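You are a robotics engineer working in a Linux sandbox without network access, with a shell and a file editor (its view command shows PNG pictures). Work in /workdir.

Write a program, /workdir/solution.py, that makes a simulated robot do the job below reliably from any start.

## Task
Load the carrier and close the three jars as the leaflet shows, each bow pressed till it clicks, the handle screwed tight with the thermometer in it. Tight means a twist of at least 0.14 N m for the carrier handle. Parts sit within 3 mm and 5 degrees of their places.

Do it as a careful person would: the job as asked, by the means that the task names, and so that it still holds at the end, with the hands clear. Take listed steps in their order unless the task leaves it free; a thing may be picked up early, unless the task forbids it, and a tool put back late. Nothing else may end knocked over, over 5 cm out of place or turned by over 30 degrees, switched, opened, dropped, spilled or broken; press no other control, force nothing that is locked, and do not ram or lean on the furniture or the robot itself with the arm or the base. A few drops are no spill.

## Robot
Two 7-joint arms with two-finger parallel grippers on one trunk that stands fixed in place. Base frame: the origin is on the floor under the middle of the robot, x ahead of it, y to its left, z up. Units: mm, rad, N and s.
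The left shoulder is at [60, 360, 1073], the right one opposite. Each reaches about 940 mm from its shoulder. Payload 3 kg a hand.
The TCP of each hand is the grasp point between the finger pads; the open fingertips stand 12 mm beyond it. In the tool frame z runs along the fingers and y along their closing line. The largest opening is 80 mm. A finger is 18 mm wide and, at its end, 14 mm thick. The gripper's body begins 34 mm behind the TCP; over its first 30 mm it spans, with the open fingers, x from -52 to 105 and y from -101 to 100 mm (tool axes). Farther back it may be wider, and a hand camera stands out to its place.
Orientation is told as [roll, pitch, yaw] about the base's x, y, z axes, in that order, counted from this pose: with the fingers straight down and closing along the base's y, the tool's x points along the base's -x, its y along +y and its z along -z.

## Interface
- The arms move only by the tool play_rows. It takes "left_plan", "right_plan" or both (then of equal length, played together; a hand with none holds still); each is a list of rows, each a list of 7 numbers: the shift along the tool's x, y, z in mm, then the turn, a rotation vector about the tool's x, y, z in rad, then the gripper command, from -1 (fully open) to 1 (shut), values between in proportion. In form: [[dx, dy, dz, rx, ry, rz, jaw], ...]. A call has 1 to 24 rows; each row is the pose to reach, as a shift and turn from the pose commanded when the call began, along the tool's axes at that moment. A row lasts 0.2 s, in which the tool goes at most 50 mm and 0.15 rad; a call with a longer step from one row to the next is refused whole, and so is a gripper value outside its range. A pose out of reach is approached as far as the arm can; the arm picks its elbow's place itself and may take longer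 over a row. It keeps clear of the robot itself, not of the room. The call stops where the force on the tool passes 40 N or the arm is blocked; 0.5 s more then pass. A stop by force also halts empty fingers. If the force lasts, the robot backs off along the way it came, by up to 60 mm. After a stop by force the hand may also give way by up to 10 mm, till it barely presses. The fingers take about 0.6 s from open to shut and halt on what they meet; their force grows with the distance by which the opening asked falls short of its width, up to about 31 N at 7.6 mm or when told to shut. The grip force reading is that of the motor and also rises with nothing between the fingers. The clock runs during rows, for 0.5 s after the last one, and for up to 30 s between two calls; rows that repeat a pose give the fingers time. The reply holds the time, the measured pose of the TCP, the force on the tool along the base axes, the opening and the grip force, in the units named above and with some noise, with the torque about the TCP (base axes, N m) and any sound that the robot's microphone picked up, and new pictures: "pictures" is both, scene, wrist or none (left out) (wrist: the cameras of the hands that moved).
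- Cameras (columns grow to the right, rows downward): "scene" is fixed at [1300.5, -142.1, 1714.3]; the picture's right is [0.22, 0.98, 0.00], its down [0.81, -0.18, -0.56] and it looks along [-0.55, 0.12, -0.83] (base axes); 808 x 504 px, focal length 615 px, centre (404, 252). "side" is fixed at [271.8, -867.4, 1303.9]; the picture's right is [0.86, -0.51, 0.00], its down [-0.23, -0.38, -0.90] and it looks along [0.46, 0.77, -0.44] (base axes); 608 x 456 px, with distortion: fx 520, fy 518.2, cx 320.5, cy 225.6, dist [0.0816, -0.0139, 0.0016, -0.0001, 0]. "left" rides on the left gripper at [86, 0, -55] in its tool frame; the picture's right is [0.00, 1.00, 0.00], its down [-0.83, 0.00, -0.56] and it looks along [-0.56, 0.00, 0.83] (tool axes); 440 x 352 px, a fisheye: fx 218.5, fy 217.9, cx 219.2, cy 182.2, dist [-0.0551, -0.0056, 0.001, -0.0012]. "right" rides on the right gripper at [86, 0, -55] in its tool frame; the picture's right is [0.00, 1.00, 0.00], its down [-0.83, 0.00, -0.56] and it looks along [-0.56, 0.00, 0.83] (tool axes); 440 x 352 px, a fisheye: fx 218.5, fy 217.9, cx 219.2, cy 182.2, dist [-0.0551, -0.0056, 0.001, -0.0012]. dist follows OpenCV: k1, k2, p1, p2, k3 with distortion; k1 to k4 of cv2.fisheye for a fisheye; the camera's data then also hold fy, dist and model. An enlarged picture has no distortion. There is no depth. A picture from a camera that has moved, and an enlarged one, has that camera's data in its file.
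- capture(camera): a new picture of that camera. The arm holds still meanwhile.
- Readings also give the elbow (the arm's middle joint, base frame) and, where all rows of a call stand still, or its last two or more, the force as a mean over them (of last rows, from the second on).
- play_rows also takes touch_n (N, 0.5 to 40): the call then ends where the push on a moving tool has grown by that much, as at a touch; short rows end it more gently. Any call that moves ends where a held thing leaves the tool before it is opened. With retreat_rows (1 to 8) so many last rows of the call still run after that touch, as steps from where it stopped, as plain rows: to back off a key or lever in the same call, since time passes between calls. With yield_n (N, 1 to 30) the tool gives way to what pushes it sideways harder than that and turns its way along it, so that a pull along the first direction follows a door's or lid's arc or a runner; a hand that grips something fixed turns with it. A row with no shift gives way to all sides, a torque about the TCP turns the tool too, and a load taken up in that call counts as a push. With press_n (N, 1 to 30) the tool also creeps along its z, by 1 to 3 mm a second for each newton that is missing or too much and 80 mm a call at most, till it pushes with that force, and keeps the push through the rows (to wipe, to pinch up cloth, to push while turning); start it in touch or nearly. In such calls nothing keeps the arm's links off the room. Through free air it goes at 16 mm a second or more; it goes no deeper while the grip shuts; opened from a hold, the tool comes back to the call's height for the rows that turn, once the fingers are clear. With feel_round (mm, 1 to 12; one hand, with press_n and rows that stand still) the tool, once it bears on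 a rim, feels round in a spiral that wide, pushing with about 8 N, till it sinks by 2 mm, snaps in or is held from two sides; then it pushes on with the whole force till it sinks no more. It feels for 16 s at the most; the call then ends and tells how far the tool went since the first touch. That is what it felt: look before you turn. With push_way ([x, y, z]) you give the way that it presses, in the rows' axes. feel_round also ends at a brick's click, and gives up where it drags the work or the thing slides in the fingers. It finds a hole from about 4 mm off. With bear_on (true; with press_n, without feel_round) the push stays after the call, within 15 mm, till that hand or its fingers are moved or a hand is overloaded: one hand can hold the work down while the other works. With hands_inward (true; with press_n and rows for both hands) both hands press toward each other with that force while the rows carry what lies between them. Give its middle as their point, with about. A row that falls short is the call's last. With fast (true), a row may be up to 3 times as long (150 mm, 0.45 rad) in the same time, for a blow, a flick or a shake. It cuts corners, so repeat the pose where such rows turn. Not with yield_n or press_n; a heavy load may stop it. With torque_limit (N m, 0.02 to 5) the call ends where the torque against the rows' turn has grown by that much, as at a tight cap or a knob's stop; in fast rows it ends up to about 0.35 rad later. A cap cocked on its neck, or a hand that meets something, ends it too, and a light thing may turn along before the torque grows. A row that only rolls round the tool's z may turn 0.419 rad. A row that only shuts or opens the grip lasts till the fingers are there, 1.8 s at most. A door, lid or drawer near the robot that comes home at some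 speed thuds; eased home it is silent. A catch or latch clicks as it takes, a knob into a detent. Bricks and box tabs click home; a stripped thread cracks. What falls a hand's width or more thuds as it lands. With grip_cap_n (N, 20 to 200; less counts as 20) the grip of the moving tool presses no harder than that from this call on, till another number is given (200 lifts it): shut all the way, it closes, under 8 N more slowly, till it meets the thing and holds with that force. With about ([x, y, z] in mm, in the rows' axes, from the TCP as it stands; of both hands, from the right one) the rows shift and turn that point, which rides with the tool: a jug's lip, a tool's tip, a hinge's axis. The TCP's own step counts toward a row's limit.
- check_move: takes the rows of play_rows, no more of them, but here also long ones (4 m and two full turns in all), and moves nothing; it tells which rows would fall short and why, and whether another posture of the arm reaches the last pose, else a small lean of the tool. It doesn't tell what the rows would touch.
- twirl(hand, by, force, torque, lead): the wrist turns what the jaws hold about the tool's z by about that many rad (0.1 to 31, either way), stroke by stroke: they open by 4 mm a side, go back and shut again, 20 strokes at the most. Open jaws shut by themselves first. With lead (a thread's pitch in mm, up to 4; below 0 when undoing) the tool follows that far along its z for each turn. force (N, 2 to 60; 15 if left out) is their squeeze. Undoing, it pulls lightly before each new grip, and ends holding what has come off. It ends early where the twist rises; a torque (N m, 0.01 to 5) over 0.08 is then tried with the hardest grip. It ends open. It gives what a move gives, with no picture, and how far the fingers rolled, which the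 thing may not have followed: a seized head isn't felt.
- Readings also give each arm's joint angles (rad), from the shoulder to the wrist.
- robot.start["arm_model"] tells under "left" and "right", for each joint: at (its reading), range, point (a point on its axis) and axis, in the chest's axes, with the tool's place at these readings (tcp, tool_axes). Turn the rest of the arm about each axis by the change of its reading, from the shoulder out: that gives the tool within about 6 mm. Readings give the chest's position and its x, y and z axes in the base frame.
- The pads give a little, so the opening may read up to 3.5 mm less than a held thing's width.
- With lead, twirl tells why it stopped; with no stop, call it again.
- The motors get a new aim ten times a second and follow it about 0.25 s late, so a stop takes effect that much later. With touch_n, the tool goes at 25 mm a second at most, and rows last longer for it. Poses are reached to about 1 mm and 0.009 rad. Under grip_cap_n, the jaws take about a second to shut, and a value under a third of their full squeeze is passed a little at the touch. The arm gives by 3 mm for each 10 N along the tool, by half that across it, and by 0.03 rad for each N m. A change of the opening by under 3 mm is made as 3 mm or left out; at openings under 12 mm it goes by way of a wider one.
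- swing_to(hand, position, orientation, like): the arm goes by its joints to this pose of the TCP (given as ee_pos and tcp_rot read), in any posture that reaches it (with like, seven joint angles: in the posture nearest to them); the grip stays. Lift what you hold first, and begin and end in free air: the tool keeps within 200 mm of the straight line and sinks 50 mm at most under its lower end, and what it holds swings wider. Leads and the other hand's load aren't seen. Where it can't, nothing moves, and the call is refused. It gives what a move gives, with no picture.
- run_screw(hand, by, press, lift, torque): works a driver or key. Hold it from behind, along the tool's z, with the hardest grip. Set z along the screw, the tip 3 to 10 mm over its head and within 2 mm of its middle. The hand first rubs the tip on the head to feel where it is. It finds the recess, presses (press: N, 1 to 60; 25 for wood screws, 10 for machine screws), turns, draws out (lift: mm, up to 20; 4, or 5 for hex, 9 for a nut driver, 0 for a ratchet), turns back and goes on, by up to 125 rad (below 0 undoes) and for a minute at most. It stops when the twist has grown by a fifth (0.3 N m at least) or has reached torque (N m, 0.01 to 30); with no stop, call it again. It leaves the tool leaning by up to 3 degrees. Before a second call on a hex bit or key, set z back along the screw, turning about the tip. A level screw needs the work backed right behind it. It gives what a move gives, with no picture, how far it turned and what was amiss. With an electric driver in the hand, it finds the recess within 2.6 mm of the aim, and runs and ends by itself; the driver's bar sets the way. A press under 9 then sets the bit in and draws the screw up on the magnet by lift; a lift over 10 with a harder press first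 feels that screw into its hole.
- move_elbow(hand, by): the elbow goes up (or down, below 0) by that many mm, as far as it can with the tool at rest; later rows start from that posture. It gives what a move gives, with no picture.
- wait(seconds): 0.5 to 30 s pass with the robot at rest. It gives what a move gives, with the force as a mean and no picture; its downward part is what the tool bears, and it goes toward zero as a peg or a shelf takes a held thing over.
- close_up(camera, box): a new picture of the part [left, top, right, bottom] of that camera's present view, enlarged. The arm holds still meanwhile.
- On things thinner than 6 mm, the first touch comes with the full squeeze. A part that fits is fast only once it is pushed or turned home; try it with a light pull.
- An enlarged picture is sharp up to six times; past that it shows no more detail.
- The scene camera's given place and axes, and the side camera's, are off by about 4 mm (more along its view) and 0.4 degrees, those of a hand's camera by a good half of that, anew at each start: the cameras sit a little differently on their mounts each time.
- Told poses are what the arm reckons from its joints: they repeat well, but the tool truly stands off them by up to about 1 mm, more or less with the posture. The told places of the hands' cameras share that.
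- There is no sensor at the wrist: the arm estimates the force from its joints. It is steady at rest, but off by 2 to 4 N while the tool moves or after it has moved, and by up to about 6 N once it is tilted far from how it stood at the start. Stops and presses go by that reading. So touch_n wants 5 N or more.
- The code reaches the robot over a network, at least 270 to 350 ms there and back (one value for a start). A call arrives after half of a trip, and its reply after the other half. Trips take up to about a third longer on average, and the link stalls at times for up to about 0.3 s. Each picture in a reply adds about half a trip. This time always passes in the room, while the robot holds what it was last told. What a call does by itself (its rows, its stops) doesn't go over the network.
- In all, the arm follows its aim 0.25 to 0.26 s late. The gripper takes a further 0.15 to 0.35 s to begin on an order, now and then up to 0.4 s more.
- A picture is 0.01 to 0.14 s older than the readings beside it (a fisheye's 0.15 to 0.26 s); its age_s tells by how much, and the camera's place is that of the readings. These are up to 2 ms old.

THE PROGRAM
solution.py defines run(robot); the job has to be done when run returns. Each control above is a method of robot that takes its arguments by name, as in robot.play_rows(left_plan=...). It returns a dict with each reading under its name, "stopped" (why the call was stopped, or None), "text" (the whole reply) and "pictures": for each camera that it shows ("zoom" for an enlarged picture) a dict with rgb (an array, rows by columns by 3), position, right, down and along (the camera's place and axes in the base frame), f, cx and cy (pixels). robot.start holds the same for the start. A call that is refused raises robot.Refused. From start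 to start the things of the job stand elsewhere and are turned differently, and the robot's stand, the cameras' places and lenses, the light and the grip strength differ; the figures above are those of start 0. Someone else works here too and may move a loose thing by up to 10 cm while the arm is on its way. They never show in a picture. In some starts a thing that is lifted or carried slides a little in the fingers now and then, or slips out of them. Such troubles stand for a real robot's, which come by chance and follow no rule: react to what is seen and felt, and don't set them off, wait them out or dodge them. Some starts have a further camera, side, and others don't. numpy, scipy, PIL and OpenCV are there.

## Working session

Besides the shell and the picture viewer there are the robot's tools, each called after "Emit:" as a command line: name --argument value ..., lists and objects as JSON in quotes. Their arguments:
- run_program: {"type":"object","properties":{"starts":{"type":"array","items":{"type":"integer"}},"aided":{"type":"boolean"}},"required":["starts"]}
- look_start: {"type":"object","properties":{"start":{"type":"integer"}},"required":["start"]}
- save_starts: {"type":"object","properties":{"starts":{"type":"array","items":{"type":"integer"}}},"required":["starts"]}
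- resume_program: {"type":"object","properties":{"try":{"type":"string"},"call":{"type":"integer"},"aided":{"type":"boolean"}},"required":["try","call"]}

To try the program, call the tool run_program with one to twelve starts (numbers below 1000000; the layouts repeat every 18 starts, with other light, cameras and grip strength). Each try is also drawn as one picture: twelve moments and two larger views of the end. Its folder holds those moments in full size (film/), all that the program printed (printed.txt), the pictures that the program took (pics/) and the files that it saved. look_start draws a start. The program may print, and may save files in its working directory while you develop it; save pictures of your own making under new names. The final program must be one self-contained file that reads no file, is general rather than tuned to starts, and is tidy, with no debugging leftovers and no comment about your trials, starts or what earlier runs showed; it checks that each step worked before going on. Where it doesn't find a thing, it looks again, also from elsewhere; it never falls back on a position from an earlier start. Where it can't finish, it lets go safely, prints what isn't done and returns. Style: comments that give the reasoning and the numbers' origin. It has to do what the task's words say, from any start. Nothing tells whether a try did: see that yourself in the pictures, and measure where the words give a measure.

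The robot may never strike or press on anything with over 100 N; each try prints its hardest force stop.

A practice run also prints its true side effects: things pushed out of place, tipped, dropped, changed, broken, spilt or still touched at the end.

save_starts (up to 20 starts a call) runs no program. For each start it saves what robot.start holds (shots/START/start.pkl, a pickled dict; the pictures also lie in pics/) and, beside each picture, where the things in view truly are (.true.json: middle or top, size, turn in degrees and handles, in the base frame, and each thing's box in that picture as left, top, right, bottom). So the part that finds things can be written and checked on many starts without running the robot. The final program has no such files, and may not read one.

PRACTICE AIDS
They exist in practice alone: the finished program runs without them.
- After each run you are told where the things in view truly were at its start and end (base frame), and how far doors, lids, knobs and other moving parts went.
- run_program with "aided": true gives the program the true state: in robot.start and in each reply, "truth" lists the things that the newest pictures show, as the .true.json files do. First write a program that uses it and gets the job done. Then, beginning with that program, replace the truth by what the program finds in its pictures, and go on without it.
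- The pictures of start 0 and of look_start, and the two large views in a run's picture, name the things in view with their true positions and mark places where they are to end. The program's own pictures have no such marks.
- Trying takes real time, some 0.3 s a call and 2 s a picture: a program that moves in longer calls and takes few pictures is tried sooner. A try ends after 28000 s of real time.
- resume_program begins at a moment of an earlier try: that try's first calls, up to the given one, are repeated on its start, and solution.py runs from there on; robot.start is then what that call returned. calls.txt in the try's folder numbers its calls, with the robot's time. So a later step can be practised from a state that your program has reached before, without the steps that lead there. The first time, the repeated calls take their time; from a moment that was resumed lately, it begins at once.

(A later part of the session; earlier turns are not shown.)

```bash
cd /workdir && cat src/p5_arm* src/p6_grasps*
```

```text
# ---------------------------------------------------------------- the arms

DOWN = np.diag([-1.0, 1.0, -1.0])       # the tool's axes at roll, pitch and yaw 0
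CAMERA = Pose((86, 0, -55), np.column_stack([EY, unit(np.array([-0.826, 0, -0.564])), unit(np.array([-0.564, 0, 0.826]))]))
PALM = [Box((0, 0, -67), (64, 204, 66)), Box((-42, 0, -67), (20, 60, 66))]
CAMERA_BOX = Box((68, 0, -56), (74, 50, 40))
BODY_POINTS = np.vstack([solid.skin(16) for solid in PALM + [CAMERA_BOX]])
# From the arm's model: the wrist's centre lies 207 mm up the tool and 88 mm towards the shoulder,
# and the stretched arm puts it 719 mm from there. 6 mm are kept in hand.
WRIST_BACK, WRIST_ASIDE, STRETCH = 207, 88, 713
# A hand travels this high over the table, which clears a jar (76) that someone has moved.
TRAVEL_FLOOR = 78
TRAVEL_GAP = 10
# Joint angles with the elbow up and in the plane of the arm, and the last joint in the middle of its range.
EASY_POSTURE = [0, 0.3, 0, 1.9, 0, 1.0, -0.8]


def fingers(opening):
    return [solid for side in (-1, 1) for solid in (
        Box((0, side * (opening / 2 + 7), -3), (18, 14, 30)), Box((0, side * (opening / 2 + 14), -24), (22, 26, 24)))]


@lru_cache(maxsize=None)
def finger_points(opening):
    return np.vstack([solid.skin(7) for solid in fingers(opening)])


def lean_of(pose):
    """The angle between the fingers and straight down."""
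    return np.arccos(np.clip(-pose.R[2, 2], -1, 1))


class Link:
    """The robot, with its latest readings."""

    def __init__(self, robot):
        self.robot, self.readings = robot, dict(robot.start)

    def call(self, name, **arguments):
        try:
            reply = getattr(self.robot, name)(**arguments)
        except self.robot.Refused as refusal:
            raise Trouble(f"{name} was refused: {refusal}") from None
        self.readings.update(reply)
        return reply


class Arm:
    def __init__(self, link, world, name):
        self.link, self.world, self.name = link, world, name
        self.side = 1 if name == "left" else -1
        self.shoulder = np.add(link.readings["chest position"], link.readings["arm_model"][name]["point"][0])
        # Far enough out for the upper arm to lean forward: while it stands upright, the posture drifts.
        self.home = Pose((620, 540 * self.side, 1000), turn(-self.side * np.pi / 2 * UP) @ DOWN)
        self.aim = self.pose        # the pose that the robot was last told to hold; rows count from it
        self.opening = 80           # as last told; 0 while it grips
        self.lens = Pose()          # where the camera truly is, seen from its told place
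        self.load = self.grasp = None
        self.tries = 0              # how often the load has been brought to its place since it was gripped

    def reading(self, name):
        return self.link.readings[f"{self.name}_{name}"]

    @property
    def pose(self):
        return Pose(self.reading("ee_pos"), Rotation.from_euler("xyz", self.reading("tcp_rot")).as_matrix() @ DOWN)

    # -- what the arm can do

    def wrist(self, pose):
        """The wrist's centre, and the direction from the tool's axis to it."""
        z = pose.R[:, 2]
        on_axis = pose.p - WRIST_BACK * z
        inward = self.shoulder - on_axis
        aside = unit(inward - z * (inward @ z))
        return on_axis + WRIST_ASIDE * aside, aside

    def stretch(self, pose):
        return np.linalg.norm(self.wrist(pose)[0] - self.shoulder)

    def twist(self, pose):
        """How far the last joint stands from the middle of its range, which lies 45 degrees off."""
        x, y, _ = self.wrist(pose)[1] @ pose.R
        return wrap(np.arctan2(y, x) + self.side * 45 * DEG)

    def reaches(self, pose):
        """The last joint has 164 degrees either way, of which 150 are used."""
        return self.stretch(pose) < STRETCH and abs(self.twist(pose)) < 150 * DEG

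    def hull(self, pose, opening, margin):
        """Points on the outside of hand, wrist and forearm, and the margin that each needs sideways.
        Wrist and forearm are about 120 mm thick: points 60 mm under their axis stand for them."""
        wrist = self.wrist(pose)[0]
        axis = [pose((0, 0, -130)), pose((0, 0, -WRIST_BACK)), wrist, wrist + 100 * unit(self.shoulder - wrist)]
        groups = [(pose(finger_points(opening)), margin), (pose(BODY_POINTS), margin + 6), (axis - 60 * UP, margin + 60)]
        return np.vstack([points for points, _ in groups]), np.concatenate([np.full(len(p), m, float) for p, m in groups])

    def room(self, pose, opening, margin, skip=()):
        return self.world.room(*self.hull(pose, opening, margin), skip)

    def travel_height(self, poses, opening):
        """The least height of the TCP at which hand and load clear all things at each of these poses."""
        flats = [pose.raised(-pose.p[2]) for pose in poses]
        points, margins = (np.concatenate(x) for x in zip(*(self.hull(flat, opening, 16) for flat in flats)))
        room = self.world.room(points, margins, [self.load], TRAVEL_FLOOR)
        if self.load:
            points = np.vstack([(flat @ self.load.offset)(self.load.shape.skin[::3]) for flat in flats])
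            room = min(room, self.world.room(points, np.full(len(points), 16.0), [self.load], TRAVEL_FLOOR / 2))
        return TRAVEL_GAP - room

    def span(self):
        """The gap between the fingers, whether they are open or grip."""
        return self.opening or round(self.reading("gripper_width"))

    # -- moving

    def split(self, pose):
        """The orientation as a yaw, counted so that a sweep stays in the last joint's range, and a lean."""
        lean = shortest_turn(-UP, pose.R[:, 2])
        yawed = turn(-lean) @ pose.R @ DOWN
        middle = heading(pose.p - self.shoulder) - self.side * 45 * DEG
        return middle + wrap(heading(yawed[:, 0]) - middle), lean @ yawed

    def way(self, a, b, step):
        """Poses from a (left out) to b, a row apart. What is gripped upright stays so all along.
        Where a turning, leaning hand would get out of reach, the way bends towards the shoulder."""
        (yaw_a, lean_a), (yaw_b, lean_b) = self.split(a), self.split(b)
        turning = abs(yaw_b - yaw_a) + np.linalg.norm(lean_b - lean_a)
        limit = max(STRETCH, self.stretch(a), self.stretch(b))

        def at(t):
            R = turn((yaw_a + t * (yaw_b - yaw_a)) * UP) @ turn(lean_a + t * (lean_b - lean_a)) @ DOWN
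            pose = Pose(a.p + t * (b.p - a.p), R)
            return pose.moved(1.1 * max(0, self.stretch(pose) - limit) * level(heading(self.shoulder - pose.p)))

        for count in itertools.count(int(np.ceil(max(np.linalg.norm(b.p - a.p) / step, turning / 0.13, 1)))):
            poses = [at(t) for t in np.arange(count + 1) / count]
            if np.linalg.norm(np.diff([pose.p for pose in poses], axis=0), axis=1).max() < 1.1 * step:
                return poses[1:]

    def follow(self, poses, **stops):
        """Play the poses as rows. Tells whether one of the stops that were asked for ended them."""
        for first in range(0, len(poses), 20):      # 20 rows turn by less than half a turn
            rows = [[*self.aim.local(pose.p).tolist(), *turn_of(self.aim.R.T @ pose.R).tolist(), 1 - self.opening / 40]
                    for pose in poses[first:first + 20]]
            reply = self.link.call("play_rows", **{f"{self.name}_plan": rows}, **stops)
            self.aim = poses[first + len(rows) - 1]
            give = np.linalg.norm(self.reading("wrist_force"))      # a stretched arm gives by up to 0.7 mm a newton
            short = np.linalg.norm(self.pose.p - self.aim.p) > 10 + give or angle_between(self.pose.R, self.aim.R) > 0.1
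            if reply["stopped"] or short or "press_n" in stops:
                self.aim = self.pose
            self.check_hold(reply["stopped"])
            if reply["stopped"] and stops and "passed its limit" not in reply["stopped"]:
                return True
            if reply["stopped"] or short and "press_n" not in stops:
                raise Trouble(reply["stopped"] or f"the {self.name} arm fell short")
        return False

    def glide(self, *corners):
        """Go through free air. Each corner is played twice, so that the arm doesn't cut it."""
        poses = []
        for a, b in zip((self.aim, *corners), corners):
            if np.linalg.norm(b.p - a.p) > 0.05 or angle_between(a.R, b.R) > 0.002:
                poses += poses[-1:] + self.way(a, b, 25 if self.load else 40)
        if poses:
            self.follow(poses)
            # After a stop the aim is known from one reading only, and the servo leaves that about
            # 0.5 mm off. So each free move corrects the aim by a part of what it misses.
            miss = self.pose.p - self.aim.p
            share = 0.3 if np.linalg.norm(miss) < 2 else 1.0
            self.aim = self.aim.turned(share * turn_of(self.pose.R @ self.aim.R.T), self.aim.p).moved(share * miss)

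    def settle(self, goal):
        """Glide to the goal, and again till the reading lies within 0.5 mm of it."""
        for _ in range(4):
            self.glide(goal)
            if np.linalg.norm(self.pose.p - goal.p) < 0.5:
                break

    def travel(self, goal):
        """Go up, across, and down as near to the goal as is safe without feeling the way."""
        height = self.travel_height([self.aim] + self.way(self.aim, goal, 25), self.span())
        lowest = self.travel_height([goal], self.span())
        self.glide(*(pose.raised(max(0, z - pose.p[2])) for pose, z in ((self.aim, height), (goal, height), (goal, lowest))))

    def feel(self, goal, force, step):
        """Go to the goal unless something is touched on the way; tells whether it was.
        The stop comes 0.25 s late, so the step sets how hard the touch gets."""
        return self.follow(self.way(self.aim, goal, step), touch_n=force)

    def withdraw(self):
        """Draw the open fingers back along their length."""
        self.glide(self.aim @ Pose((0, 0, -60)))

    def park(self):
        if np.linalg.norm(self.aim.p - self.home.p) > 5:
            self.travel(self.home)
        self.straighten()

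    def straighten(self):
        """If the elbow has drifted far to the side, where joints run into their stops, swing it back up."""
        if abs(self.reading("joint angles")[2]) > 1:
            self.glide(self.aim.raised(max(0, self.home.p[2] - self.aim.p[2])))
            self.link.call("swing_to", hand=self.name, position=self.home.p.tolist(), like=EASY_POSTURE,
                           orientation=Rotation.from_matrix(self.home.R @ DOWN).as_euler("xyz").tolist())
            self.aim = self.pose

    # -- the gripper

    def open(self, opening):
        if opening != self.opening:
            self.opening = opening
            self.follow([self.aim])

    def grip(self, thing, grasp):
        """Shut the fingers, and take the thing as the load if their gap is its width."""
        self.open(0)
        if abs(self.reading("gripper_width") - grasp.width) > 3.5:
            self.open(grasp.opening)
            raise Trouble(f"the {self.name} hand missed the {thing.shape.name}")
        self.load, self.grasp, self.tries = thing, grasp, 0
        thing.put(thing.shape.spun_like(thing.pose, self.pose.R @ grasp.pose.R.T), self)
        # The pads square and centre it.
        spot, across = thing.offset(grasp.spot), thing.offset.R @ grasp.pose.R[:, 1]
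        thing.offset = thing.offset.turned(shortest_turn(across, EY), spot).moved(-spot[1] * EY)

    def check_hold(self, stopped):
        if self.load and ("left the tool" in (stopped or "") or self.reading("gripper_width") < self.grasp.width - 3.5):
            self.world.astray.append(self.load)
            self.release()
            raise Trouble(f"the {self.world.astray[-1].shape.name} slipped from the {self.name} hand")

    def release(self, opening=None):
        thing, self.load = self.load, None
        if thing and thing.base is self:
            thing.put(thing.pose, None)
        self.open(opening or self.grasp.opening)

    # -- the camera

    def screens(self, own_camera):
        return [(self.pose, solid) for solid in fingers(self.span()) + PALM + ([] if own_camera else [CAMERA_BOX])]

    def snap(self, box):
        picture = self.link.call("close_up", camera=self.name, box=box)["pictures"]["zoom"]
        axes = Rotation.from_matrix(np.column_stack([picture[k] for k in ("right", "down", "along")])).as_matrix()
        return View(picture, Pose(picture["position"], axes) @ self.lens)

    def look(self, points):
        """An enlarged picture of the square of the fisheye (f 218.5, k1 -0.055, 440 x 352) that shows the points."""
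        v = (self.pose @ CAMERA).local(points)
        angle = np.arctan2(np.linalg.norm(v[:, :2], axis=1), v[:, 2])[:, None]
        pixels = np.clip((219, 182) + 218.5 * angle * (1 - 0.055 * angle ** 2) * unit(v[:, :2]), (70, 30), (370, 330))
        half = max(np.ptp(pixels, axis=0).max() / 2, 37)        # 74 px are enlarged six times
        middle = np.clip((pixels.min(0) + pixels.max(0)) / 2, half, np.array((440, 352)) - half)
        return self.snap(np.rint([*(middle - half), *(middle + half)]).astype(int).tolist())

# ---------------------------------------------------------------- grasps and seats
# A part is put in its place from above, with a PLACE grasp. Bows, handle and thermometer lie on
# their sides: one hand picks them up with a GIVE grasp and holds them out to the other. Where reach
# or room allow neither, a MOVE grasp first takes the part to a free spot.

PLACE, GIVE, MOVE = range(3)


@dataclass(eq=False)
class Grasp:
    role: int
    pose: Pose          # of the tool, in the part's frame
    spot: np.ndarray    # the point of the part between the pads
    width: float        # of the part there
    opening: int
    play: float         # how much higher the hand may stay, to keep `gap` over what lies below
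    gap: float
    cost: float


def grasps(role, spots, closing, along, width, opening, depth, play, lean=0, gap=1.5):
    """Grasps at these spots (best first), which lie `depth` beyond the TCP: either way round, and
    leaning by up to `lean` degrees about the closing line, which adds about 3.5 mm of reach a degree."""
    found = []
    for rank, spot in enumerate(np.array(spots, float)):
        for y, angle in itertools.product((closing, -closing), range(-lean, lean + 1, 10)):
            R = np.column_stack([np.cross(y, along), y, along]) @ turn(EY * angle * DEG)
            # A leaning finger gets lowest with one corner. Flat things are taken with that corner.
            pad = (-6 * np.clip(angle / 20, -1, 1) * (depth >= 8), 0, depth)
            # A giving hand has to keep its camera out of the taking hand's way.
            keeps_role = abs(angle) <= 10 if role == PLACE else angle == 0 and y is closing
            found.append(Grasp(role if keeps_role else MOVE, Pose(spot - R @ pad, R), spot, width, opening, play, gap,
                               10 * rank + abs(angle)))
    return found


GRASPS = {
    # By the wall of a cup, on the side away from the stud.
    CARRIER: [grasp for a in np.arange(0, 181, 30) * DEG
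              for grasp in grasps(MOVE, [CUPS[0] + 31 * level(a) + 16 * UP], level(a), -UP, 4, 20, 9, 0)],
    JAR: (grasps(PLACE, [(0, 0, 50)], EY, -UP, 57, 76, 7, 4, lean=40)
          + grasps(GIVE, [(0, 0, 26)], EX, -EY, 57, 76, 3, 4, lean=40)),                        # when it has tipped over
    # By its wall, so that it stays round, and with the fingertips no lower than the ring itself.
    RING: grasps(PLACE, [(0, 26, 1.5)], EY, -UP, 6, 20, 10.5, 1.2, lean=40, gap=0.3),
    LID: grasps(PLACE, [(0, 0, 4)], EY, -UP, 56, 74, 10, 1.5, lean=40),
    BOW: (grasps(PLACE, [(0, 0, 9)], EX, -UP, 15, 32, 6.5, 1)                                   # the hump
          + grasps(GIVE, [(0, 0, -11)], EX, -EY, 62.5, 78, 8, 2, lean=30)                       # across both legs
          + grasps(MOVE, [(30.8, 0, -14), (-30.8, 0, -14)], EX, -EY, 2, 16, 8, 2, lean=30)      # one leg
          + grasps(MOVE, [(19.3, 0, 0.6), (-19.3, 0, 0.6)], UP, -EY, 2, 16, 8, 2, lean=20)),    # one shoulder
    HANDLE: (grasps(PLACE, [(0, 0, 117)], EY, -UP, 31, 50, 5, 2)                                # the knob
             + grasps(GIVE, [(0, 0, z) for z in (70, 52, 86, 32)], EX, -EY, 15, 32, 4, 4, lean=40)   # the shaft
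             + grasps(MOVE, [(0, 13, 117.5)], UP, -EY, 25, 42, 8.5, 1)),                        # the knob's ends
    THERMOMETER: (grasps(PLACE, [(0, 0, 77)], EY, -UP, 42, 60, 3, 2)                            # the dial's rim
                  + grasps(GIVE, [(0, 0, z) for z in (48, 34, 20)], EX, -EY, 5, 22, 5, 4, lean=40)   # the stem
                  + grasps(MOVE, [(0, 13, 77)], UP, -EY, 11, 28, 5, 4)),                        # the dial's faces
}

# How far off a part's pose may be (as for refine) when it lies anyhow, and when it has slid in the
# fingers (about the tool's axes: the pads leave x and z free).
ANYHOW = (4, 4, 4, 6, 6, 6)
IN_HAND = (2, 1, 2, 1.5, 2.5, 1.5)


def at_rest(shape, pose):
    """How far off the pose of a resting part may be. Long parts may lie with one end on the board."""
    vertical, long = np.abs(pose.R[2]) > 0.7, shape in (HANDLE, THERMOMETER)
    return np.concatenate([np.where(vertical, 0.5 + long, 4), np.where(vertical, 4, 4 * long)])


@dataclass(eq=False)
class Seat:
    shape: Shape
    pose: Pose          # in the carrier's frame
    entry: float        # how far over its seat the part first meets what guides it
    thing: Thing = None
    fastened: bool = False  # whether the bow has clicked, or the handle got tight


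THREAD = 5      # the handle comes to rest so far over its seat, where its thread begins


def seats():
    """The leaflet's steps in their order. It shows all three bows lying the same way."""
    stacks = [Seat(shape, Pose(cup + z * UP), entry)
              for shape, z, entry in ((JAR, 5, 15), (RING, 72, 9), (LID, 75, 6), (BOW, 88.5, 25)) for cup in CUPS]
    return stacks + [Seat(HANDLE, Pose(13 * UP), 10), Seat(THERMOMETER, Pose(73 * UP), 70)]
```

```bash
cd /workdir && cat src/p7_job*
```

```text
# ---------------------------------------------------------------- looking and planning

MATCH = 0.5         # the least share of an outline that has to show in a close picture
GOOD_MATCH = 0.75   # with this share no other pose needs to be tried
HOVER = 100         # a camera this far over its grasp has the part in the middle of its picture


class Cell:
    """Both arms and what they know: finding things, and choosing how to take them and where to put them."""

    def __init__(self, robot):
        self.link, self.world = Link(robot), World()
        self.arms = [Arm(self.link, self.world, name) for name in ("left", "right")]
        self.lane = None        # the stretch along which the carrier is to slide
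        self.failed = []        # tool poses at which a pick went wrong

    def other(self, arm):
        return self.arms[arm is self.arms[0]]

    def use(self, arm):
        """The hands don't keep clear of each other, so one waits at its own side while the other works."""
        self.other(arm).park()
        return arm

    def overview(self, x, y, z):
        """A picture straight down from there, 64 degrees wide. The camera goes ahead of the hand,
        and the hand leans out by 24 degrees, so that the fingers stay at the picture's edge."""
        arm = self.use(self.arms[int(y < 0)])
        eye = np.array([np.clip(x, 600, 850), np.clip(y, -520, 520), z])
        outward = arm.side * max(0, arm.side * heading(eye - arm.shoulder))     # spares the last joint
        R = turn(outward * UP) @ turn(-24 * DEG * EY) @ turn(np.pi * UP) @ DOWN
        goal = Pose(eye - R @ CAMERA.p, R)
        arm.glide(arm.aim.raised(max(0, goal.p[2] - arm.aim.p[2])), goal)
        return arm, arm.snap([119, 42, 319, 242])

    def survey(self, shift=0):
        """Eight overlapping pictures that take in all that the arms can reach, each with its arm."""
        return [self.overview(x - shift, side * (y + shift), 1150 - shift)
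                for side in (1, -1) for x, y in ((650, 150), (850, 150), (850, 450), (650, 450))]

    def explore(self):
        """Find the carrier, use it to set the cameras right, and then find the rest in the same pictures."""
        for arm in self.arms:
            arm.lens = Pose()
        shots = self.survey()
        views = [view for _, view in shots]
        self.world.find_furniture(views)
        self.world.find_parts(views, [CARRIER])
        for arm in self.arms[::-1]:
            self.calibrate(arm)
        for arm, view in shots:
            view.camera = view.camera @ arm.lens
        self.world.find_furniture(views)
        self.world.find_parts(views, LYING)
        if self.world.lacks(BOARD):
            self.find(BOARD)

    def find(self, shape, near=None):
        """Look for a part that isn't known: from three places over where it was, then all over the table."""
        for shift in ((0, 0), (-70, 70), (70, -70)) if near is not None else ():
            self.world.find_parts([self.overview(*(near[:2] + shift), 1080)[1]], [shape])
            if not self.world.lacks(shape):
                return
        for shift in (0, 50):
            self.world.find_parts([view for _, view in self.survey(shift)], [shape])
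            if not self.world.lacks(shape):
                return

    def lose(self, thing):
        """Forget where the thing was, and look for it. What stands in the carrier has moved with it."""
        known = self.world.things
        self.world.things = [other for other in known if thing not in (other, other.base)]
        try:
            self.find(thing.shape, thing.middle)
        finally:
            if thing.shape is CARRIER:
                for found in self.world.all(CARRIER):
                    thing.put(CARRIER.spun_like(found.pose, thing.pose.R), None)
                self.world.things = known

    def lookout(self, arm, point, yaw):
        """A pose with the point on the camera's axis, 210 mm off, as near this yaw as the arm can."""
        outward = turn(heading(point - arm.shoulder) * UP)
        for lean, off in sorted(grid([0, 15, 30, 45], range(-90, 91, 15)).tolist(), key=lambda o: o[0] + abs(o[1])):
            R = outward @ turn(-lean * DEG * EY) @ turn((yaw + off) * DEG * UP) @ DOWN
            pose = Pose(point - R @ CAMERA((0, 0, 210)), R)
            lift = max(0, arm.travel_height([pose], arm.span()) - pose.p[2])
            if lift < 40 and arm.reaches(pose.raised(lift)):
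                return pose.raised(lift)
        raise Trouble(f"the {arm.name} camera can't get near enough")

    def visit(self, thing):
        """Bring the nearer camera close to the thing; gives its arm."""
        arm = self.use(self.arms[int(thing.middle[1] < 0)])
        arm.travel(self.lookout(arm, thing.middle, 0))
        return arm

    def calibrate(self, arm):
        """The camera sits up to about 6 mm off its told place. Seen from three sides, the carrier has
        to come out at one place, level and on the table; least squares give the camera's shift and turn."""
        for _ in range(3):
            rows, sights = [], 0
            carrier = self.the(CARRIER)
            for yaw in (0, -90, -180):
                self.use(arm).travel(self.lookout(arm, carrier.middle, yaw * arm.side))
                view, fit_from = self.gaze(arm, carrier)
                fit = fit_from(carrier.pose, (5, 5, 4, 1, 1, 3))
                if fit.match < MATCH:
                    break
                R, lever = view.camera.R, np.cross(np.eye(3), view.camera.local(fit.pose.p))
                lean = shortest_turn(UP, fit.pose.R[:, 2])
                # Unknowns: shift, turn, the carrier's place. A fit is good to 0.4 mm and 0.2 degrees.
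                rows += [np.column_stack([-R, R @ lever, np.eye(3), fit.pose.p]) / 0.4,
                         np.column_stack([0 * R, -R, 0 * R, lean])[:2] / (0.2 * DEG)]
                sights += 1
            if sights < 3:
                self.lose(carrier)
                continue
            priors = np.column_stack([np.eye(9), TABLE * np.eye(9)[8]]) * np.array([1 / 3] * 3 + [4 / DEG] * 3 + [0, 0, 2])[:, None]
            system = np.vstack(rows + [priors])
            x = np.linalg.lstsq(system[:, :9], system[:, 9], rcond=None)[0]
            if np.abs(system[:, :9] @ x - system[:, 9]).max() < 4:
                arm.lens = arm.lens @ Pose(x[:3], turn(x[3:6]))
                carrier.put(Pose(x[6:], turn(heading(fit.pose.R[:, 0]) * UP)), None)
                return
        raise Trouble(f"the {arm.name} camera's pictures of the carrier don't agree")

    def loose(self, shape):
        """The parts of this kind that lie about; it looks for them if none is known."""
        if all(thing.base for thing in self.world.all(shape)):
            self.find(shape)
        things = [thing for thing in self.world.all(shape) if not thing.base]
        if not things:
            raise Trouble(f"no {shape.name} is to be seen")
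        return things

    def the(self, shape):
        return self.loose(shape)[0]

    def gaze(self, arm, thing):
        """Take a close picture. Gives it, and a function that fits the thing in it near a pose."""
        shape, middle = thing.shape, thing.middle
        view = arm.look(middle + (thing.skin - middle) * (1 + 8 / shape.radius))
        screens = self.world.screens(but=thing) + arm.screens(True) + self.other(arm).screens(False)
        pivot = thing.base.grasp.spot if thing.base in self.arms else shape.middle
        spin_shows = [1] * 5 + [shape.symmetry != ROUND]
        return view, lambda pose, loose: track(view, shape, pose, np.multiply(loose, spin_shows), pivot, screens)

    def sight(self, arm, thing, loose, looser):
        """Correct the thing's pose by a close picture; tells whether it showed there.
        A looser fit has more ways to match by chance, so it has to do clearly better."""
        fit_from = self.gaze(arm, thing)[1]
        fit = fit_from(thing.pose, loose)
        if fit.match < GOOD_MATCH:
            other = fit_from(thing.pose, looser)
            fit = other if other.match > max(fit.match, MATCH) + 0.12 else fit
        if fit.match >= MATCH:
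            thing.put(fit.pose, thing.base)
        return fit.match >= MATCH

    def sight_lying(self, arm, thing):
        """The same for a thing that lies about, most likely flat. If it doesn't show, it is searched for."""
        fit_from = self.gaze(arm, thing)[1]

        def resting(pose):
            return [fit_from(rest, at_rest(thing.shape, rest)) for rest in self.world.rests(thing, pose)]

        fits = resting(thing.pose)
        if all(fit.match < GOOD_MATCH for fit in fits):
            anyhow = fit_from(thing.pose, ANYHOW)
            sunk = max(0, TABLE - anyhow.pose(thing.shape.skin)[:, 2].min())
            fits += resting(anyhow.pose) + [Fit(anyhow.pose.raised(sunk), anyhow.match - 0.12)]
        fit = max(fits, key=lambda fit: fit.match)
        if fit.match >= MATCH:
            thing.put(fit.pose, None)
        else:
            self.world.mirages.append((thing.shape, thing.middle))
            self.lose(thing)
        return fit.match >= MATCH

    def sight_held(self, arm, thing):
        """See how the thing lies in the hand that holds it. If the picture doesn't tell, the grasp does."""
        across = np.abs(thing.offset.R)
        loose = np.concatenate([IN_HAND[:3] @ across, IN_HAND[3:] @ across])
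        loose[:3] += thing.base is not arm      # the two arms' readings differ by about a millimetre
        self.sight(arm, thing, loose, 2.5 * loose)

    def sight_carrier(self, arm):
        carrier = self.the(CARRIER)
        if not self.sight(arm, carrier, (3, 3, 0.7, 0, 0, 2), (8, 8, 0.7, 0, 0, 12)):
            self.world.astray.append(carrier)
            raise Trouble("the carrier isn't where it was")
        return carrier

    def choose(self, thing, allowed=lambda arm, tool: True):
        """The best way to pick the thing up, as (cost, arm, grasp, tool pose), or None."""
        options = []
        for spin, grasp in itertools.product(thing.shape.spins, GRASPS[thing.shape]):
            tool = thing.pose @ spin @ grasp.pose
            if 2 * DEG < abs(tool.R[2, 1]) < 12 * DEG:      # on a part that lies a little aslant, the pads stay level
                closing = tool.R[:, 1]
                tool = tool.turned(shortest_turn(closing, closing * (1, 1, 0)), (thing.pose @ spin)(grasp.spot))
            if lean_of(tool) < 48 * DEG:
                cost = 200 * grasp.role + grasp.cost + lean_of(tool) / DEG
                cost += 150 * sum(apart(tool.p, bad.p) < 15 and angle_between(tool.R, bad.R) < 0.3 for bad in self.failed)
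                for arm in self.arms:
                    if arm.reaches(tool) and arm.reaches(tool.raised(HOVER)):
                        effort = 0.05 * arm.stretch(tool) + max(0, arm.stretch(tool) - 700) + 2 * abs(arm.twist(tool))
                        effort += 4 * angle_between(tool.R, arm.aim.R) + 0.02 * apart(tool.p, arm.aim.p)
                        # 6 mm of room round the hand are better than the 2 that will do.
                        options += [(cost + effort + extra, margin, arm, grasp, tool) for margin, extra in ((6, 0), (2, 40))]
        for cost, margin, arm, grasp, tool in sorted(options, key=lambda option: option[0]):
            lift = max(0, grasp.gap - arm.room(tool, grasp.opening, margin, [thing]))
            if lift <= grasp.play and allowed(arm, tool):
                return cost, arm, grasp, tool.raised(lift)
        return None

    def free_places(self, but):
        """Places well on the table, and how far each lies from the nearest thing or the carrier's lane."""
        places = grid(np.arange(560.0, 900, 20), np.arange(-620.0, 621, 20), [TABLE])
        places = places[self.world.inland(places) > 70]
        skins = np.vstack([thing.skin[:, :2] for thing in self.world.things if thing is not but])
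        free = cKDTree(skins).query(places[:, :2])[0]
        if self.lane:
            free = np.minimum(free, from_stretch(places, *self.lane) - PLATE)
        return places, free

    def resting_pose(self, arm):
        """The tool pose that puts the load down on a free spot, from where it is easy to take."""
        thing, held = arm.load, arm.pose
        if thing.shape is THERMOMETER and arm.grasp.role == PLACE:      # it can't stand, so it is laid down
            held = held.turned(60 * DEG * held.R[:, 1], thing.middle)
        places, free = self.free_places(thing)
        stretch = np.hypot(*(places - arm.shoulder)[:, :2].T)
        merit = np.minimum(free, 130) - 0.05 * np.hypot(*(places - thing.middle)[:, :2].T) - np.maximum(stretch - 740, 0)
        offset, fallback = thing.offset, None
        for place, angle in itertools.product(places[np.argsort(-merit)[:15]], (0, 45, -45, 90, -90, 135, -135, 180)):
            tool = held.turned(angle * DEG * UP, thing.middle).moved(place - thing.middle)
            tool = tool.raised(TABLE - (tool @ offset)(thing.shape.skin)[:, 2].min())
            lift = max(0, 0.3 - arm.room(tool, arm.grasp.opening, 6, [thing]))
            if lift < 10 and arm.reaches(tool) and arm.reaches(tool.raised(HOVER)):
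                fallback = fallback or tool.raised(lift)
                thing.put(tool @ offset, None)
                choice = self.choose(thing)
                thing.base, thing.offset = arm, offset
                if choice and choice[2].role != MOVE:
                    return tool.raised(lift)
        if not fallback:
            raise Trouble(f"there is no room to put the {thing.shape.name} down")
        return fallback

    def meeting(self, giver):
        """The giver's pose for a handover: over free table, with the hands leaning 45 degrees away from each
        other, so that they stand at a right angle, and with both cameras hanging down on the outside."""
        taker, thing = self.other(giver), giver.load
        R = turn(-giver.side * 45 * DEG * EX) @ giver.home.R
        places, free = self.free_places(thing)
        for place in places[np.argsort(0.2 * np.abs(places[:, 1]) + 0.1 * places[:, 0] - np.minimum(free, 100))]:
            give = Pose(place, R)
            grasp, take = self.taking(taker, give @ thing.offset, thing.shape)
            if giver.reaches(give.raised(150)) and taker.reaches(take.raised(150)):
                lift = max(giver.travel_height([give], giver.span()) - give.p[2],
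                           taker.travel_height([take], grasp.opening) - take.p[2])
                if giver.reaches(give.raised(lift)) and taker.reaches(take.raised(lift)):
                    return give.raised(lift)
        raise Trouble("the hands can't meet")

    def taking(self, taker, pose, shape):
        """The grasp and tool pose for taking a part that is held out at this pose."""
        R = turn(-taker.side * 45 * DEG * EX) @ taker.home.R
        options = [(grasp, pose @ spin @ grasp.pose) for spin in shape.spins for grasp in GRASPS[shape] if grasp.role == PLACE]
        return min(options, key=lambda option: angle_between(option[1].R, R))

    def placing(self, arm, seat_pose):
        """The seat's pose, spun so that the arm can best put its load there."""
        options = []
        for spin in arm.load.shape.spins:
            tool = seat_pose @ spin @ arm.load.offset.inv()
            if arm.reaches(tool) and arm.reaches(tool.raised(HOVER)):
                cost = arm.stretch(tool) / 30 + abs(arm.twist(tool))
                options.append((cost + 0.5 * angle_between(tool.R, arm.aim.R), spin, tool))
        for _, spin, tool in sorted(options, key=lambda option: option[0]):
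            if arm.room(tool, arm.grasp.opening, 2, [arm.load]) > -12:      # a ring is let go 10 mm over its seat
                return spin
        raise Trouble(f"the {arm.name} hand can't get to the {arm.load.shape.name}'s place")
```

```bash
cd /workdir && cat src/p8_steps* dev/log.py tools/build.sh tools/sum.sh tools/tr.sh tools/ed.py
```

```text
# ---------------------------------------------------------------- the job


class Job(Cell):
    def __init__(self, robot):
        super().__init__(robot)
        self.seats = seats()

    def run(self):
        for arm in self.arms:
            arm.park()
        self.persist(lambda: self.explore() or True)
        for seat in self.seats:
            self.persist(lambda: self.mount(seat))

    def persist(self, step):
        """Repeat the step till it tells that it is through, and start anew from a safe state after each trouble."""
        troubles, shaken = 0, False
        for _ in range(40):
            try:
                if shaken:
                    self.recover()
                    shaken = False
                if step():
                    return
            except Trouble as trouble:
                troubles, shaken = troubles + 1, True
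                print(f"again: {trouble}")
                if troubles == 8:
                    break
        raise Trouble("a step fails again and again")

    def recover(self):
        """Get both hands up from the table, and look for what has gone astray."""
        for arm in self.arms:
            arm.travel(arm.aim)
            arm.straighten()
        while self.world.astray:
            self.lose(self.world.astray.pop())

    def holder(self):
        return next((arm for arm in self.arms if arm.load), None)

    # -- taking and putting down

    def pick(self, things, allowed=lambda arm, tool: True):
        """Grip the one of these things that is easiest to take. Gives the arm, or None if it only got nearer."""
        choices = [(choice, thing) for thing in things if (choice := self.choose(thing, allowed))]
        if not choices:
            thing = things[0]
            if self.sight_lying(self.visit(thing), thing) and not self.choose(thing, allowed):
                self.make_room(thing)
            return None
        (_, arm, grasp, tool), thing = min(choices, key=lambda c: c[0][0])
        self.use(arm).travel(tool.raised(HOVER))
        arm.open(grasp.opening)
        choice = self.sight_lying(arm, thing) and self.choose(thing, allowed)
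        if not choice or choice[1] is not arm:
            return None
        _, _, grasp, tool = choice
        arm.open(grasp.opening)
        arm.travel(tool)
        try:
            # Quickly while only the fingers are among the things, and slowly for the last 12 mm.
            touched = arm.feel(tool.raised(12), 8, 10) or arm.feel(tool, 8, 3)
            if touched and arm.pose.p[2] > tool.p[2] + grasp.play + 1:
                raise Trouble(f"the {arm.name} hand met something over the {thing.shape.name}")
            self.centre_on(arm, thing)
            arm.grip(thing, grasp)
        except Trouble:
            self.failed.append(tool)
            raise
        return arm

    def centre_on(self, arm, thing):
        """A last look before the grip, as someone may have moved the thing while the hand came down.
        From so near less of its outline matches, but at an empty place under 0.3 does."""
        fit = self.gaze(arm, thing)[1](thing.pose, np.minimum(at_rest(thing.shape, thing.pose), 2))
        shift = (fit.pose(thing.pose.local(arm.aim.p)) - arm.aim.p) * (1, 1, 0)
        if fit.match < 0.35 or np.linalg.norm(shift) > 4:
            raise Trouble(f"the {thing.shape.name} isn't between the fingers")
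        if fit.match >= MATCH:
            thing.put(fit.pose, None)
            if np.linalg.norm(shift) > 1.5:
                arm.feel(arm.aim.moved(shift), 8, 2)

    def make_room(self, thing):
        """Take away the nearest loose thing that can be taken."""
        others = [other for other in self.world.things if other.shape in GRASPS and other.shape is not CARRIER
                  and other is not thing and not other.base and apart(other.middle, thing.middle) < 200]
        for other in sorted(others, key=lambda other: apart(other.middle, thing.middle)):
            if self.choose(other):
                arm = self.pick([other])
                return arm and self.put_aside(arm)
        raise Trouble(f"there is no way to take the {thing.shape.name}")

    def put_aside(self, arm):
        arm.travel(arm.aim)
        tool = self.resting_pose(arm)
        arm.travel(tool)
        if not arm.feel(tool.raised(12), 8, 10):
            arm.feel(tool, 6, 2)
        arm.release()
        arm.travel(arm.aim)

    def hand_over(self, giver):
        taker, thing = self.other(giver), giver.load
        giver.travel(self.meeting(giver))
        grasp, tool = self.taking(taker, thing.pose, thing.shape)
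        taker.open(grasp.opening)
        taker.travel(tool @ Pose((0, 0, -60)))
        try:
            self.sight_held(taker, thing)
            grasp, tool = self.taking(taker, thing.pose, thing.shape)
            taker.settle(tool @ Pose((0, 0, -25)))
            if taker.feel(tool, 8, 4):
                raise Trouble(f"the {taker.name} hand met something at the handover")
            taker.grip(thing, grasp)
            giver.release(opening=min(80, giver.grasp.opening + 10))
        finally:
            spare = giver if taker.load else taker
            spare.withdraw()
            spare.park()

    # -- the carrier

    def handy(self, carrier_pose, spare):
        """Whether both arms reach all cups with upright hands (795 mm from a shoulder), with so much to spare."""
        return all(apart(cup, arm.shoulder) < 795 - spare for cup in carrier_pose(CUPS) for arm in self.arms)

    def fetch_carrier(self, carrier):
        """Take the next step towards sliding the carrier to where both arms can work on it."""
        start = carrier.pose.p
        options = []
        goals = grid(np.arange(600.0, 760, 10), np.arange(-120.0, 121, 10), [start[2]])
        others = [thing for thing in self.world.things if thing is not carrier and not thing.base]
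        for goal in goals[self.world.inland(goals) > PLATE + 25]:
            if self.handy(Pose(goal, carrier.pose.R), 15):
                # Loose things keep 25 mm from the plate, which leaves room to take them later.
                gaps = [(from_stretch(thing.skin, start, goal).min() - PLATE, thing) for thing in others]
                blockers = [thing for gap, thing in gaps if gap < 25 and thing.shape in GRASPS]
                squeeze = max([15 - gap for gap, thing in gaps if thing.shape not in GRASPS] + [0])
                options.append((apart(start, goal) + 100 * len(blockers) + 100 * squeeze, goal, blockers))
        if not options:
            raise Trouble("there is no place for the carrier that both arms reach")
        _, goal, blockers = min(options, key=lambda option: option[0])
        self.lane = (start, goal)

        def can_slide(arm, tool):
            way = arm.way(tool, tool.moved(goal - start), 15)
            moving = [thing for thing in self.world.things if carrier in (thing, thing.base)]
            return arm.reaches(way[-1]) and all(arm.room(pose, 20, 8, moving) > 1 for pose in way)

        if blockers:
            self.pick(blockers)
        elif arm := self.pick([carrier], can_slide):
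            try:
                arm.feel(arm.aim.moved((goal - carrier.pose.p) * (1, 1, 0)), 15, 5)
            finally:
                arm.release()
                carrier.put(Pose((*carrier.pose.p[:2], TABLE), turn(heading(carrier.pose.R[:, 0]) * UP)), None)
            arm.travel(self.lookout(arm, carrier.middle, 0))
            self.sight_carrier(arm)

    # -- the leaflet's steps

    def mount(self, seat):
        """Take the next step towards filling this seat; tells whether it is filled."""
        if seat.thing:
            return True
        arm, carrier = self.holder(), self.the(CARRIER)
        # The carrier is slid by an empty cup, so that has to be done before the last jar goes in.
        if seat.shape is JAR and not self.handy(carrier.pose, 5):
            return self.put_aside(arm) if arm else self.fetch_carrier(carrier)
        self.lane = None
        if not arm:
            self.take_next(seat.shape)
        elif arm.load.shape is HANDLE and np.linalg.norm(arm.load.pose.p - carrier.pose(seat.pose.p)) < 9:
            self.screw(arm, seat)
        elif arm.grasp.role == MOVE or arm.load.shape is not seat.shape or arm.tries == 2:
            self.put_aside(arm)
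        elif arm.grasp.role == GIVE:
            self.hand_over(arm)
        else:
            self.put_on(arm, seat)
        return False

    def take_next(self, shape):
        """Pick up a part of this kind. One that lies on the carrier comes first, unless it sits right after all."""
        things = self.loose(shape)
        for thing in things:
            if apart(thing.middle, self.the(CARRIER).middle) < PLATE:
                arm = self.visit(thing)
                if self.sight_lying(arm, thing) and not self.sits(arm, thing):
                    self.pick([thing])
                return
        self.pick(things)

    def put_on(self, arm, seat):
        thing, carrier = arm.load, self.the(CARRIER)
        arm.tries, seat.fastened = arm.tries + 1, False
        place = seat.pose @ self.placing(arm, carrier.pose @ seat.pose)

        def goal():
            return carrier.pose @ place @ thing.offset.inv()

        arm.travel(goal().raised(seat.entry + 20))
        self.sight_carrier(arm)
        self.sight_held(arm, thing)
        tool = goal()
        if not arm.reaches(tool):
            raise Trouble("the carrier has moved out of reach")
        arm.glide(tool.raised(max(arm.aim.p[2] - tool.p[2], seat.entry + 20)))
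        if arm.feel(tool.raised(seat.entry + 8), 8, 10):
            raise Trouble(f"the {thing.shape.name} met something over its place")
        arm.settle(tool.raised(seat.entry + 4))
        if seat.shape is HANDLE:
            return self.insert(arm, tool.raised(THREAD), seat.entry - THREAD)
        if seat.shape is RING:
            self.drop_ring(arm, tool)
        elif seat.shape is BOW:
            self.press_bow(arm, tool)
            seat.fastened = True
        else:
            self.insert(arm, tool, seat.entry)
        arm.release(opening=12 if seat.shape is RING else None)
        self.check(arm, thing, carrier.pose @ place)

    def insert(self, arm, tool, entry):
        """Lower the load till it bears on something. If that is the rim of its hole, feel round for the hole."""
        rim = tool.p[2] + min(entry / 2, 7)
        arm.feel(tool.raised(-5), 6, 2)
        if arm.pose.p[2] > rim:
            arm.follow([arm.aim] * 3, press_n=8, feel_round=4)
            arm.glide(arm.aim.raised(0.5))
            arm.feel(arm.aim.raised(tool.p[2] - 5 - arm.aim.p[2]), 6, 2)
        if arm.pose.p[2] > rim:
            raise Trouble(f"the {arm.load.shape.name} doesn't go in")

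    def drop_ring(self, arm, tool):
        """The finger inside the ring can't pass the jar's mouth, so the ring is let go just over it."""
        arm.settle(tool.raised(0.8 - arm.room(tool, arm.span(), 2, [arm.load])))

    def press_bow(self, arm, tool):
        """Press in steps till the hooks click under the jar's flange; a catch takes 25 N at the most."""
        arm.feel(tool, 6, 2)
        for _ in range(16):
            if "snap" in self.link.readings["text"]:
                break
            if arm.reading("wrist_force")[2] > 32:
                raise Trouble("the bow doesn't click")
            arm.follow([arm.aim.raised(-1.5)])
        else:
            raise Trouble("the bow doesn't click")
        arm.follow([arm.aim.raised(arm.pose.p[2] - arm.aim.p[2])])      # the arm has given way: unload it

    def screw(self, arm, seat):
        """Run the handle down its thread (1.25 mm a turn), then tighten it."""
        handle, grasp = arm.load, arm.grasp
        try:
            for _ in range(4):
                reply = self.link.call("twirl", hand=arm.name, by=12, force=25, torque=0.2, lead=1.25)
                arm.aim, arm.opening = arm.pose, round(arm.reading("gripper_width"))
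                if reply["stopped"]:
                    break
            arm.release()
            # The strokes may have dragged the carrier a little, and left the wrist anywhere in its range.
            arm.travel(arm.aim.raised(40))
            seated = self.sight_carrier(arm).pose @ seat.pose
            handle.put(seated, None)
            tool = min((seated @ spin @ grasp.pose for spin in HANDLE.spins), key=lambda tool: abs(arm.twist(tool)))
            arm.travel(tool)
            if arm.feel(tool, 8, 5):
                raise Trouble("the hand met something over the handle")
            arm.grip(handle, grasp)
            # 0.5 N m stands well clear of both the 0.14 asked for and the reading's noise (0.1). The push
            # keeps the carrier from turning along.
            seat.fastened = any(arm.follow([arm.aim @ Pose(R=turn(0.03 * k * UP)) for k in range(1, 21)],
                                           press_n=15, torque_limit=0.5) for _ in range(3))
        finally:
            arm.release()       # or the next rise would lift the carrier
        self.check(arm, handle, seated)

    def check(self, arm, thing, seated):
        arm.travel(arm.aim.raised(60))
        thing.put(seated, None)
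        if not (self.sight(arm, thing, (1.5, 1.5, 1, 1, 1, 2), ANYHOW) and self.sits(arm, thing)):
            raise Trouble(f"the {thing.shape.name} doesn't sit right")

    def sits(self, arm, thing):
        """Count the part, just sighted, as mounted if it sits within the 3 mm and 5 degrees asked for,
        less the pictures' own error. A part that has fallen into another empty seat will do there."""
        shape, carrier = thing.shape, self.sight_carrier(arm)
        for seat in self.seats:
            if seat.shape is shape and not seat.thing and (seat.fastened or shape not in (BOW, HANDLE)):
                seated = carrier.pose @ seat.pose
                miss = max(np.linalg.norm(thing.middle - seated(shape.middle)) / 2.5, shape.askew(thing.pose, seated) / (4 * DEG))
                # Pulling at a fastened part would lift what it holds, so that stays even if it is a little off.
                if miss < (3 if seat.fastened else 1):
                    if miss > 1.2:
                        print(f"not right: the {shape.name} is fastened, but sits off its place")
                    seat.thing = thing
                    thing.put(seated, carrier)
                    return True
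        return False

    def stand_down(self):
        """Put down what is still held, and take the hands away."""
        for step in (self.recover, lambda: self.holder() and self.put_aside(self.holder()), *(arm.park for arm in self.arms)):
            try:
                step()
            except Trouble as trouble:
                print(f"while letting go: {trouble}")


def run(robot):
    job = Job(robot)
    try:
        job.run()
    except Trouble as trouble:
        print(f"stopped: {trouble}")
    job.stand_down()
    undone = [seat.shape.name for seat in job.seats if not seat.thing]
    print("not done: " + ", ".join(undone) if undone else "done")


# ======== development log
import json, pickle, time as _time, traceback
_LOG = open("log.txt", "w"); _N = [0, 0]; _LINK = [None]
def log(*a): print(*a, file=_LOG, flush=True)
def _r(v, n=1): return np.round(np.asarray(v, float), n).tolist()
_call = Link.call
def _logged_call(self, name, **kw):
    _LINK[0] = self
    r = _call(self, name, **kw); _N[0] += 1
    if name != "close_up":
        h = kw.get("hand") or ("left" if "left_plan" in kw else "right"); plan = kw.get(h + "_plan")
        extra = [l for l in r["text"].split("\n") if not l.startswith(("left_", "right_", "time", "chest", "left joints", "right joints", "stopped", "truth"))]
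        log(f"    c{_N[0]} t={r['time']:.0f} {h[0]} {name if not plan else len(plan)} {({k: v for k, v in kw.items() if 'plan' not in k}) or ''} p={_r(r[h + '_ee_pos'])} r={_r(np.array(r[h + '_tcp_rot']) / DEG, 0)} F={_r(r[h + '_wrist_force'])} Tz={r[h + '_torque'][2]} w={r[h + '_gripper_width']} J={_r(np.array(r[h + '_joint angles'])[[1, 2, 6]])}", ("STOP " + r["stopped"][:110]) if r["stopped"] else "", " | ".join(extra)[:200])
    return r
Link.call = _logged_call
_vinit = View.__init__
def _view_init(self, picture, camera):
    _vinit(self, picture, camera); _N[1] += 1; self.n = _N[1]; self.raw = picture["rgb"]
    cv2.imwrite(f"v{self.n:03d}.png", picture["rgb"][:, :, ::-1])
    json.dump(dict(f=picture["f"], cx=picture["cx"], cy=picture["cy"], position=camera.p.tolist(), right=camera.R[:, 0].tolist(), down=camera.R[:, 1].tolist(), along=camera.R[:, 2].tolist()), open(f"v{self.n:03d}.json", "w"))
View.__init__ = _view_init
_track = track
def track(view, shape, guess, loose, pivot, screens):
    t0 = _time.process_time(); fit = _track(view, shape, guess, loose, pivot, screens)
    log(f"  v{view.n:03d} {shape.name} loose={_r(loose)} m={fit.match:.2f}/{fit.count} at={_r(fit.pose(shape.middle))} d={_r(fit.pose(shape.middle) - guess(shape.middle))} rot={_r(turn_of(fit.pose.R @ guess.R.T) / DEG)} {_time.process_time() - t0:.1f}s")
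    flat = lambda P: (P.p, P.R)
    pickle.dump(dict(shape=shape.name, guess=flat(guess), loose=loose, pivot=pivot, fit=flat(fit.pose), match=fit.match, stage=_STAGE[:], screens=[(flat(p), type(s).__name__, flat(s.pose), s.half) for p, s in screens]), open(f"v{view.n:03d}.pkl", "ab"))
    return fit
_STAGE = []
def _say(a):
    if isinstance(a, Arm): return a.name
    if isinstance(a, Thing): return f"{a.shape.name}@{_r(a.middle, 0)}"
    if isinstance(a, (Seat,)): return a.shape.name
    if isinstance(a, Shape): return a.name
    if isinstance(a, list): return ",".join(_say(x) for x in a)
    return ""
def _wrap(cls, name, after=None):
    f = getattr(cls, name)
    def g(self, *a, **k):
        log(f"{name} " + " ".join(_say(x) for x in a)); _STAGE.append(name)
        try: r = f(self, *a, **k)
        except Trouble as t:
            if not getattr(t, "told", 0): log(f"TROUBLE in {name} after c{_N[0]}: {t}"); t.told = 1
            raise
        finally: _STAGE.pop()
        if after: after(self, r, *a)
        return r
    setattr(cls, name, g)
for _n in "explore lose recover make_room put_aside hand_over put_on insert press_bow screw check stand_down sight_held visit".split(): _wrap(Job, _n)
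_wrap(Job, "calibrate", lambda s, r, arm: log("  lens", _r(arm.lens.p), _r(turn_of(arm.lens.R) / DEG, 2)))
_wrap(Job, "pick", lambda s, arm, *a: arm and log(f"  GOT {_say(arm.load)} {arm.name} role={arm.grasp.role} spot={_r(arm.grasp.spot)} lean={lean_of(arm.pose) / DEG:.0f} w={arm.reading('gripper_width')} in tool {_r(arm.load.offset(arm.grasp.spot))}"))
_wrap(Job, "fetch_carrier", lambda s, r, *a: log("  lane", s.lane and _r(s.lane, 0)))
_wrap(World, "find_parts", lambda s, r, *a: log("  things", " ".join(_say(t) for t in s.things if not t.base)))
def _dump(J):
    T = J.world.things + [t for t in J.world.astray if t not in J.world.things]; flat = lambda P: (P.p, P.R)
    ref = lambda b: None if b is None else b.name if isinstance(b, Arm) else T.index(b)
    gi = lambda g: g and next((s.name, G.index(g)) for s, G in GRASPS.items() if g in G)
    pickle.dump(dict(things=[(t.shape.name, ref(t.base), flat(t.offset)) for t in T], top=J.world.top, lane=J.lane, astray=[ref(t) for t in J.world.astray],
        seats=[(ref(s.thing), s.fastened) for s in J.seats], arms=[(flat(a.aim), a.opening, flat(a.lens), ref(a.load), gi(a.grasp), a.tries) for a in J.arms],
        model=J.link.readings["arm_model"]), open(f"s{_N[0]:04d}.pkl", "wb"))
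def _restore(J, file):
    d = pickle.load(open(file, "rb")); SH = {s.name: s for s in (*LYING, LEAFLET)}
    T = J.world.things = [Thing(SH[n], Pose(*o)) for n, _, o in d["things"]]
    ref = lambda b: None if b is None else J.arms[b == "right"] if isinstance(b, str) else T[b]
    for t, (_, b, _) in zip(T, d["things"]): t.base = ref(b)
    J.world.top, J.lane, J.world.astray = d["top"], d["lane"], [ref(t) for t in d["astray"]]
    for s, (t, sec) in zip(J.seats, d["seats"]): s.thing, s.fastened = ref(t), sec
    for a, (aim, op, lens, load, g, tries) in zip(J.arms, d["arms"]):
        a.aim, a.opening, a.lens, a.load, a.grasp, a.tries = Pose(*aim), op, Pose(*lens), ref(load), g and GRASPS[SH[g[0]]][g[1]], tries
    return d
for _n in ("mount", "recover"):
    def _g(self, *a, _f=getattr(Job, _n)):
        _dump(self); return _f(self, *a)
    setattr(Job, _n, _g)
RESUME = None; UNTIL = None
_jobrun = Job.run
def _resumed(self):
    if not RESUME:
        for arm in self.arms: arm.park()
        self.persist(lambda: self.explore() or True)
    else:
        _restore(self, RESUME); _N[0] = int(RESUME[-8:-4])
        if self.world.astray: self.persist(lambda: self.recover() or True)
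    for seat in self.seats[:UNTIL]:
        self.persist(lambda: self.mount(seat))
Job.run = _resumed
_run = run
def run(robot):
    if RESUME: robot.start.setdefault("arm_model", pickle.load(open(RESUME, "rb"))["model"])
    try: _run(robot)
    except Exception:
        log(traceback.format_exc()); print(traceback.format_exc()[-600:])
    log("END", _N)
#!/bin/bash
cd /workdir; if [ "$1" = final ]; then cat src/p*.py > solution.py; else cat src/p*.py dev/log.py "$@" > solution.py; fi; python3 -m py_compile solution.py && wc -l solution.py
#!/bin/bash
# tools/sum.sh RUNPREFIX : troubles and outcome per start
for d in $(ls -d /workdir/runs/$1_start* | sort -V); do echo "== $(basename $d) $(tail -1 $d/printed.txt | cut -c1-120) | maxJ3 $(grep -o 'J=\[[^]]*\]' $d/log.txt | tr -d 'J=[] ' | awk -F, '{a=$2<0?-$2:$2; if(a>m)m=a} END{print m}')"; grep "^TROUBLE\|^Traceback\|^[A-Za-z]*Error" $d/log.txt | cut -c9-150 | head -${2:-5}; done
#!/bin/bash
# tools/tr.sh RUN N [before] [after] [width]: the log around the Nth trouble
f=/workdir/runs/$1/log.txt; n=$(grep -n "^TROUBLE" $f | sed -n "$2p" | cut -d: -f1)
sed -n "$((n-${3:-14})),$((n+${4:-3}))p" $f | sed -e 's/\.0\b//g; s/, /,/g; s/stopped in row/row/; s/the force on the tool changed by as much as was asked.*/touch/; s/^ *//' | cut -c1-${5:-170}
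def sub(name,*pairs):
    import glob
    p=glob.glob(f'/workdir/src/{name}_*.py')[0] if len(name)==2 else name; s=open(p).read()
    for a,b in zip(pairs[::2],pairs[1::2]):
        assert s.count(a)==1,(s.count(a),a)
        s=s.replace(a,b)
    open(p,'w').write(s)
def between(name,a,b,new):
    import glob
    p=glob.glob(f'/workdir/src/{name}_*.py')[0] if len(name)==2 else name; s=open(p).read()
    assert s.count(a)==1,(s.count(a),a); i=s.index(a); j=s.index(b,i+1) if b else len(s)
    open(p,'w').write(s[:i]+new+s[j:])
```

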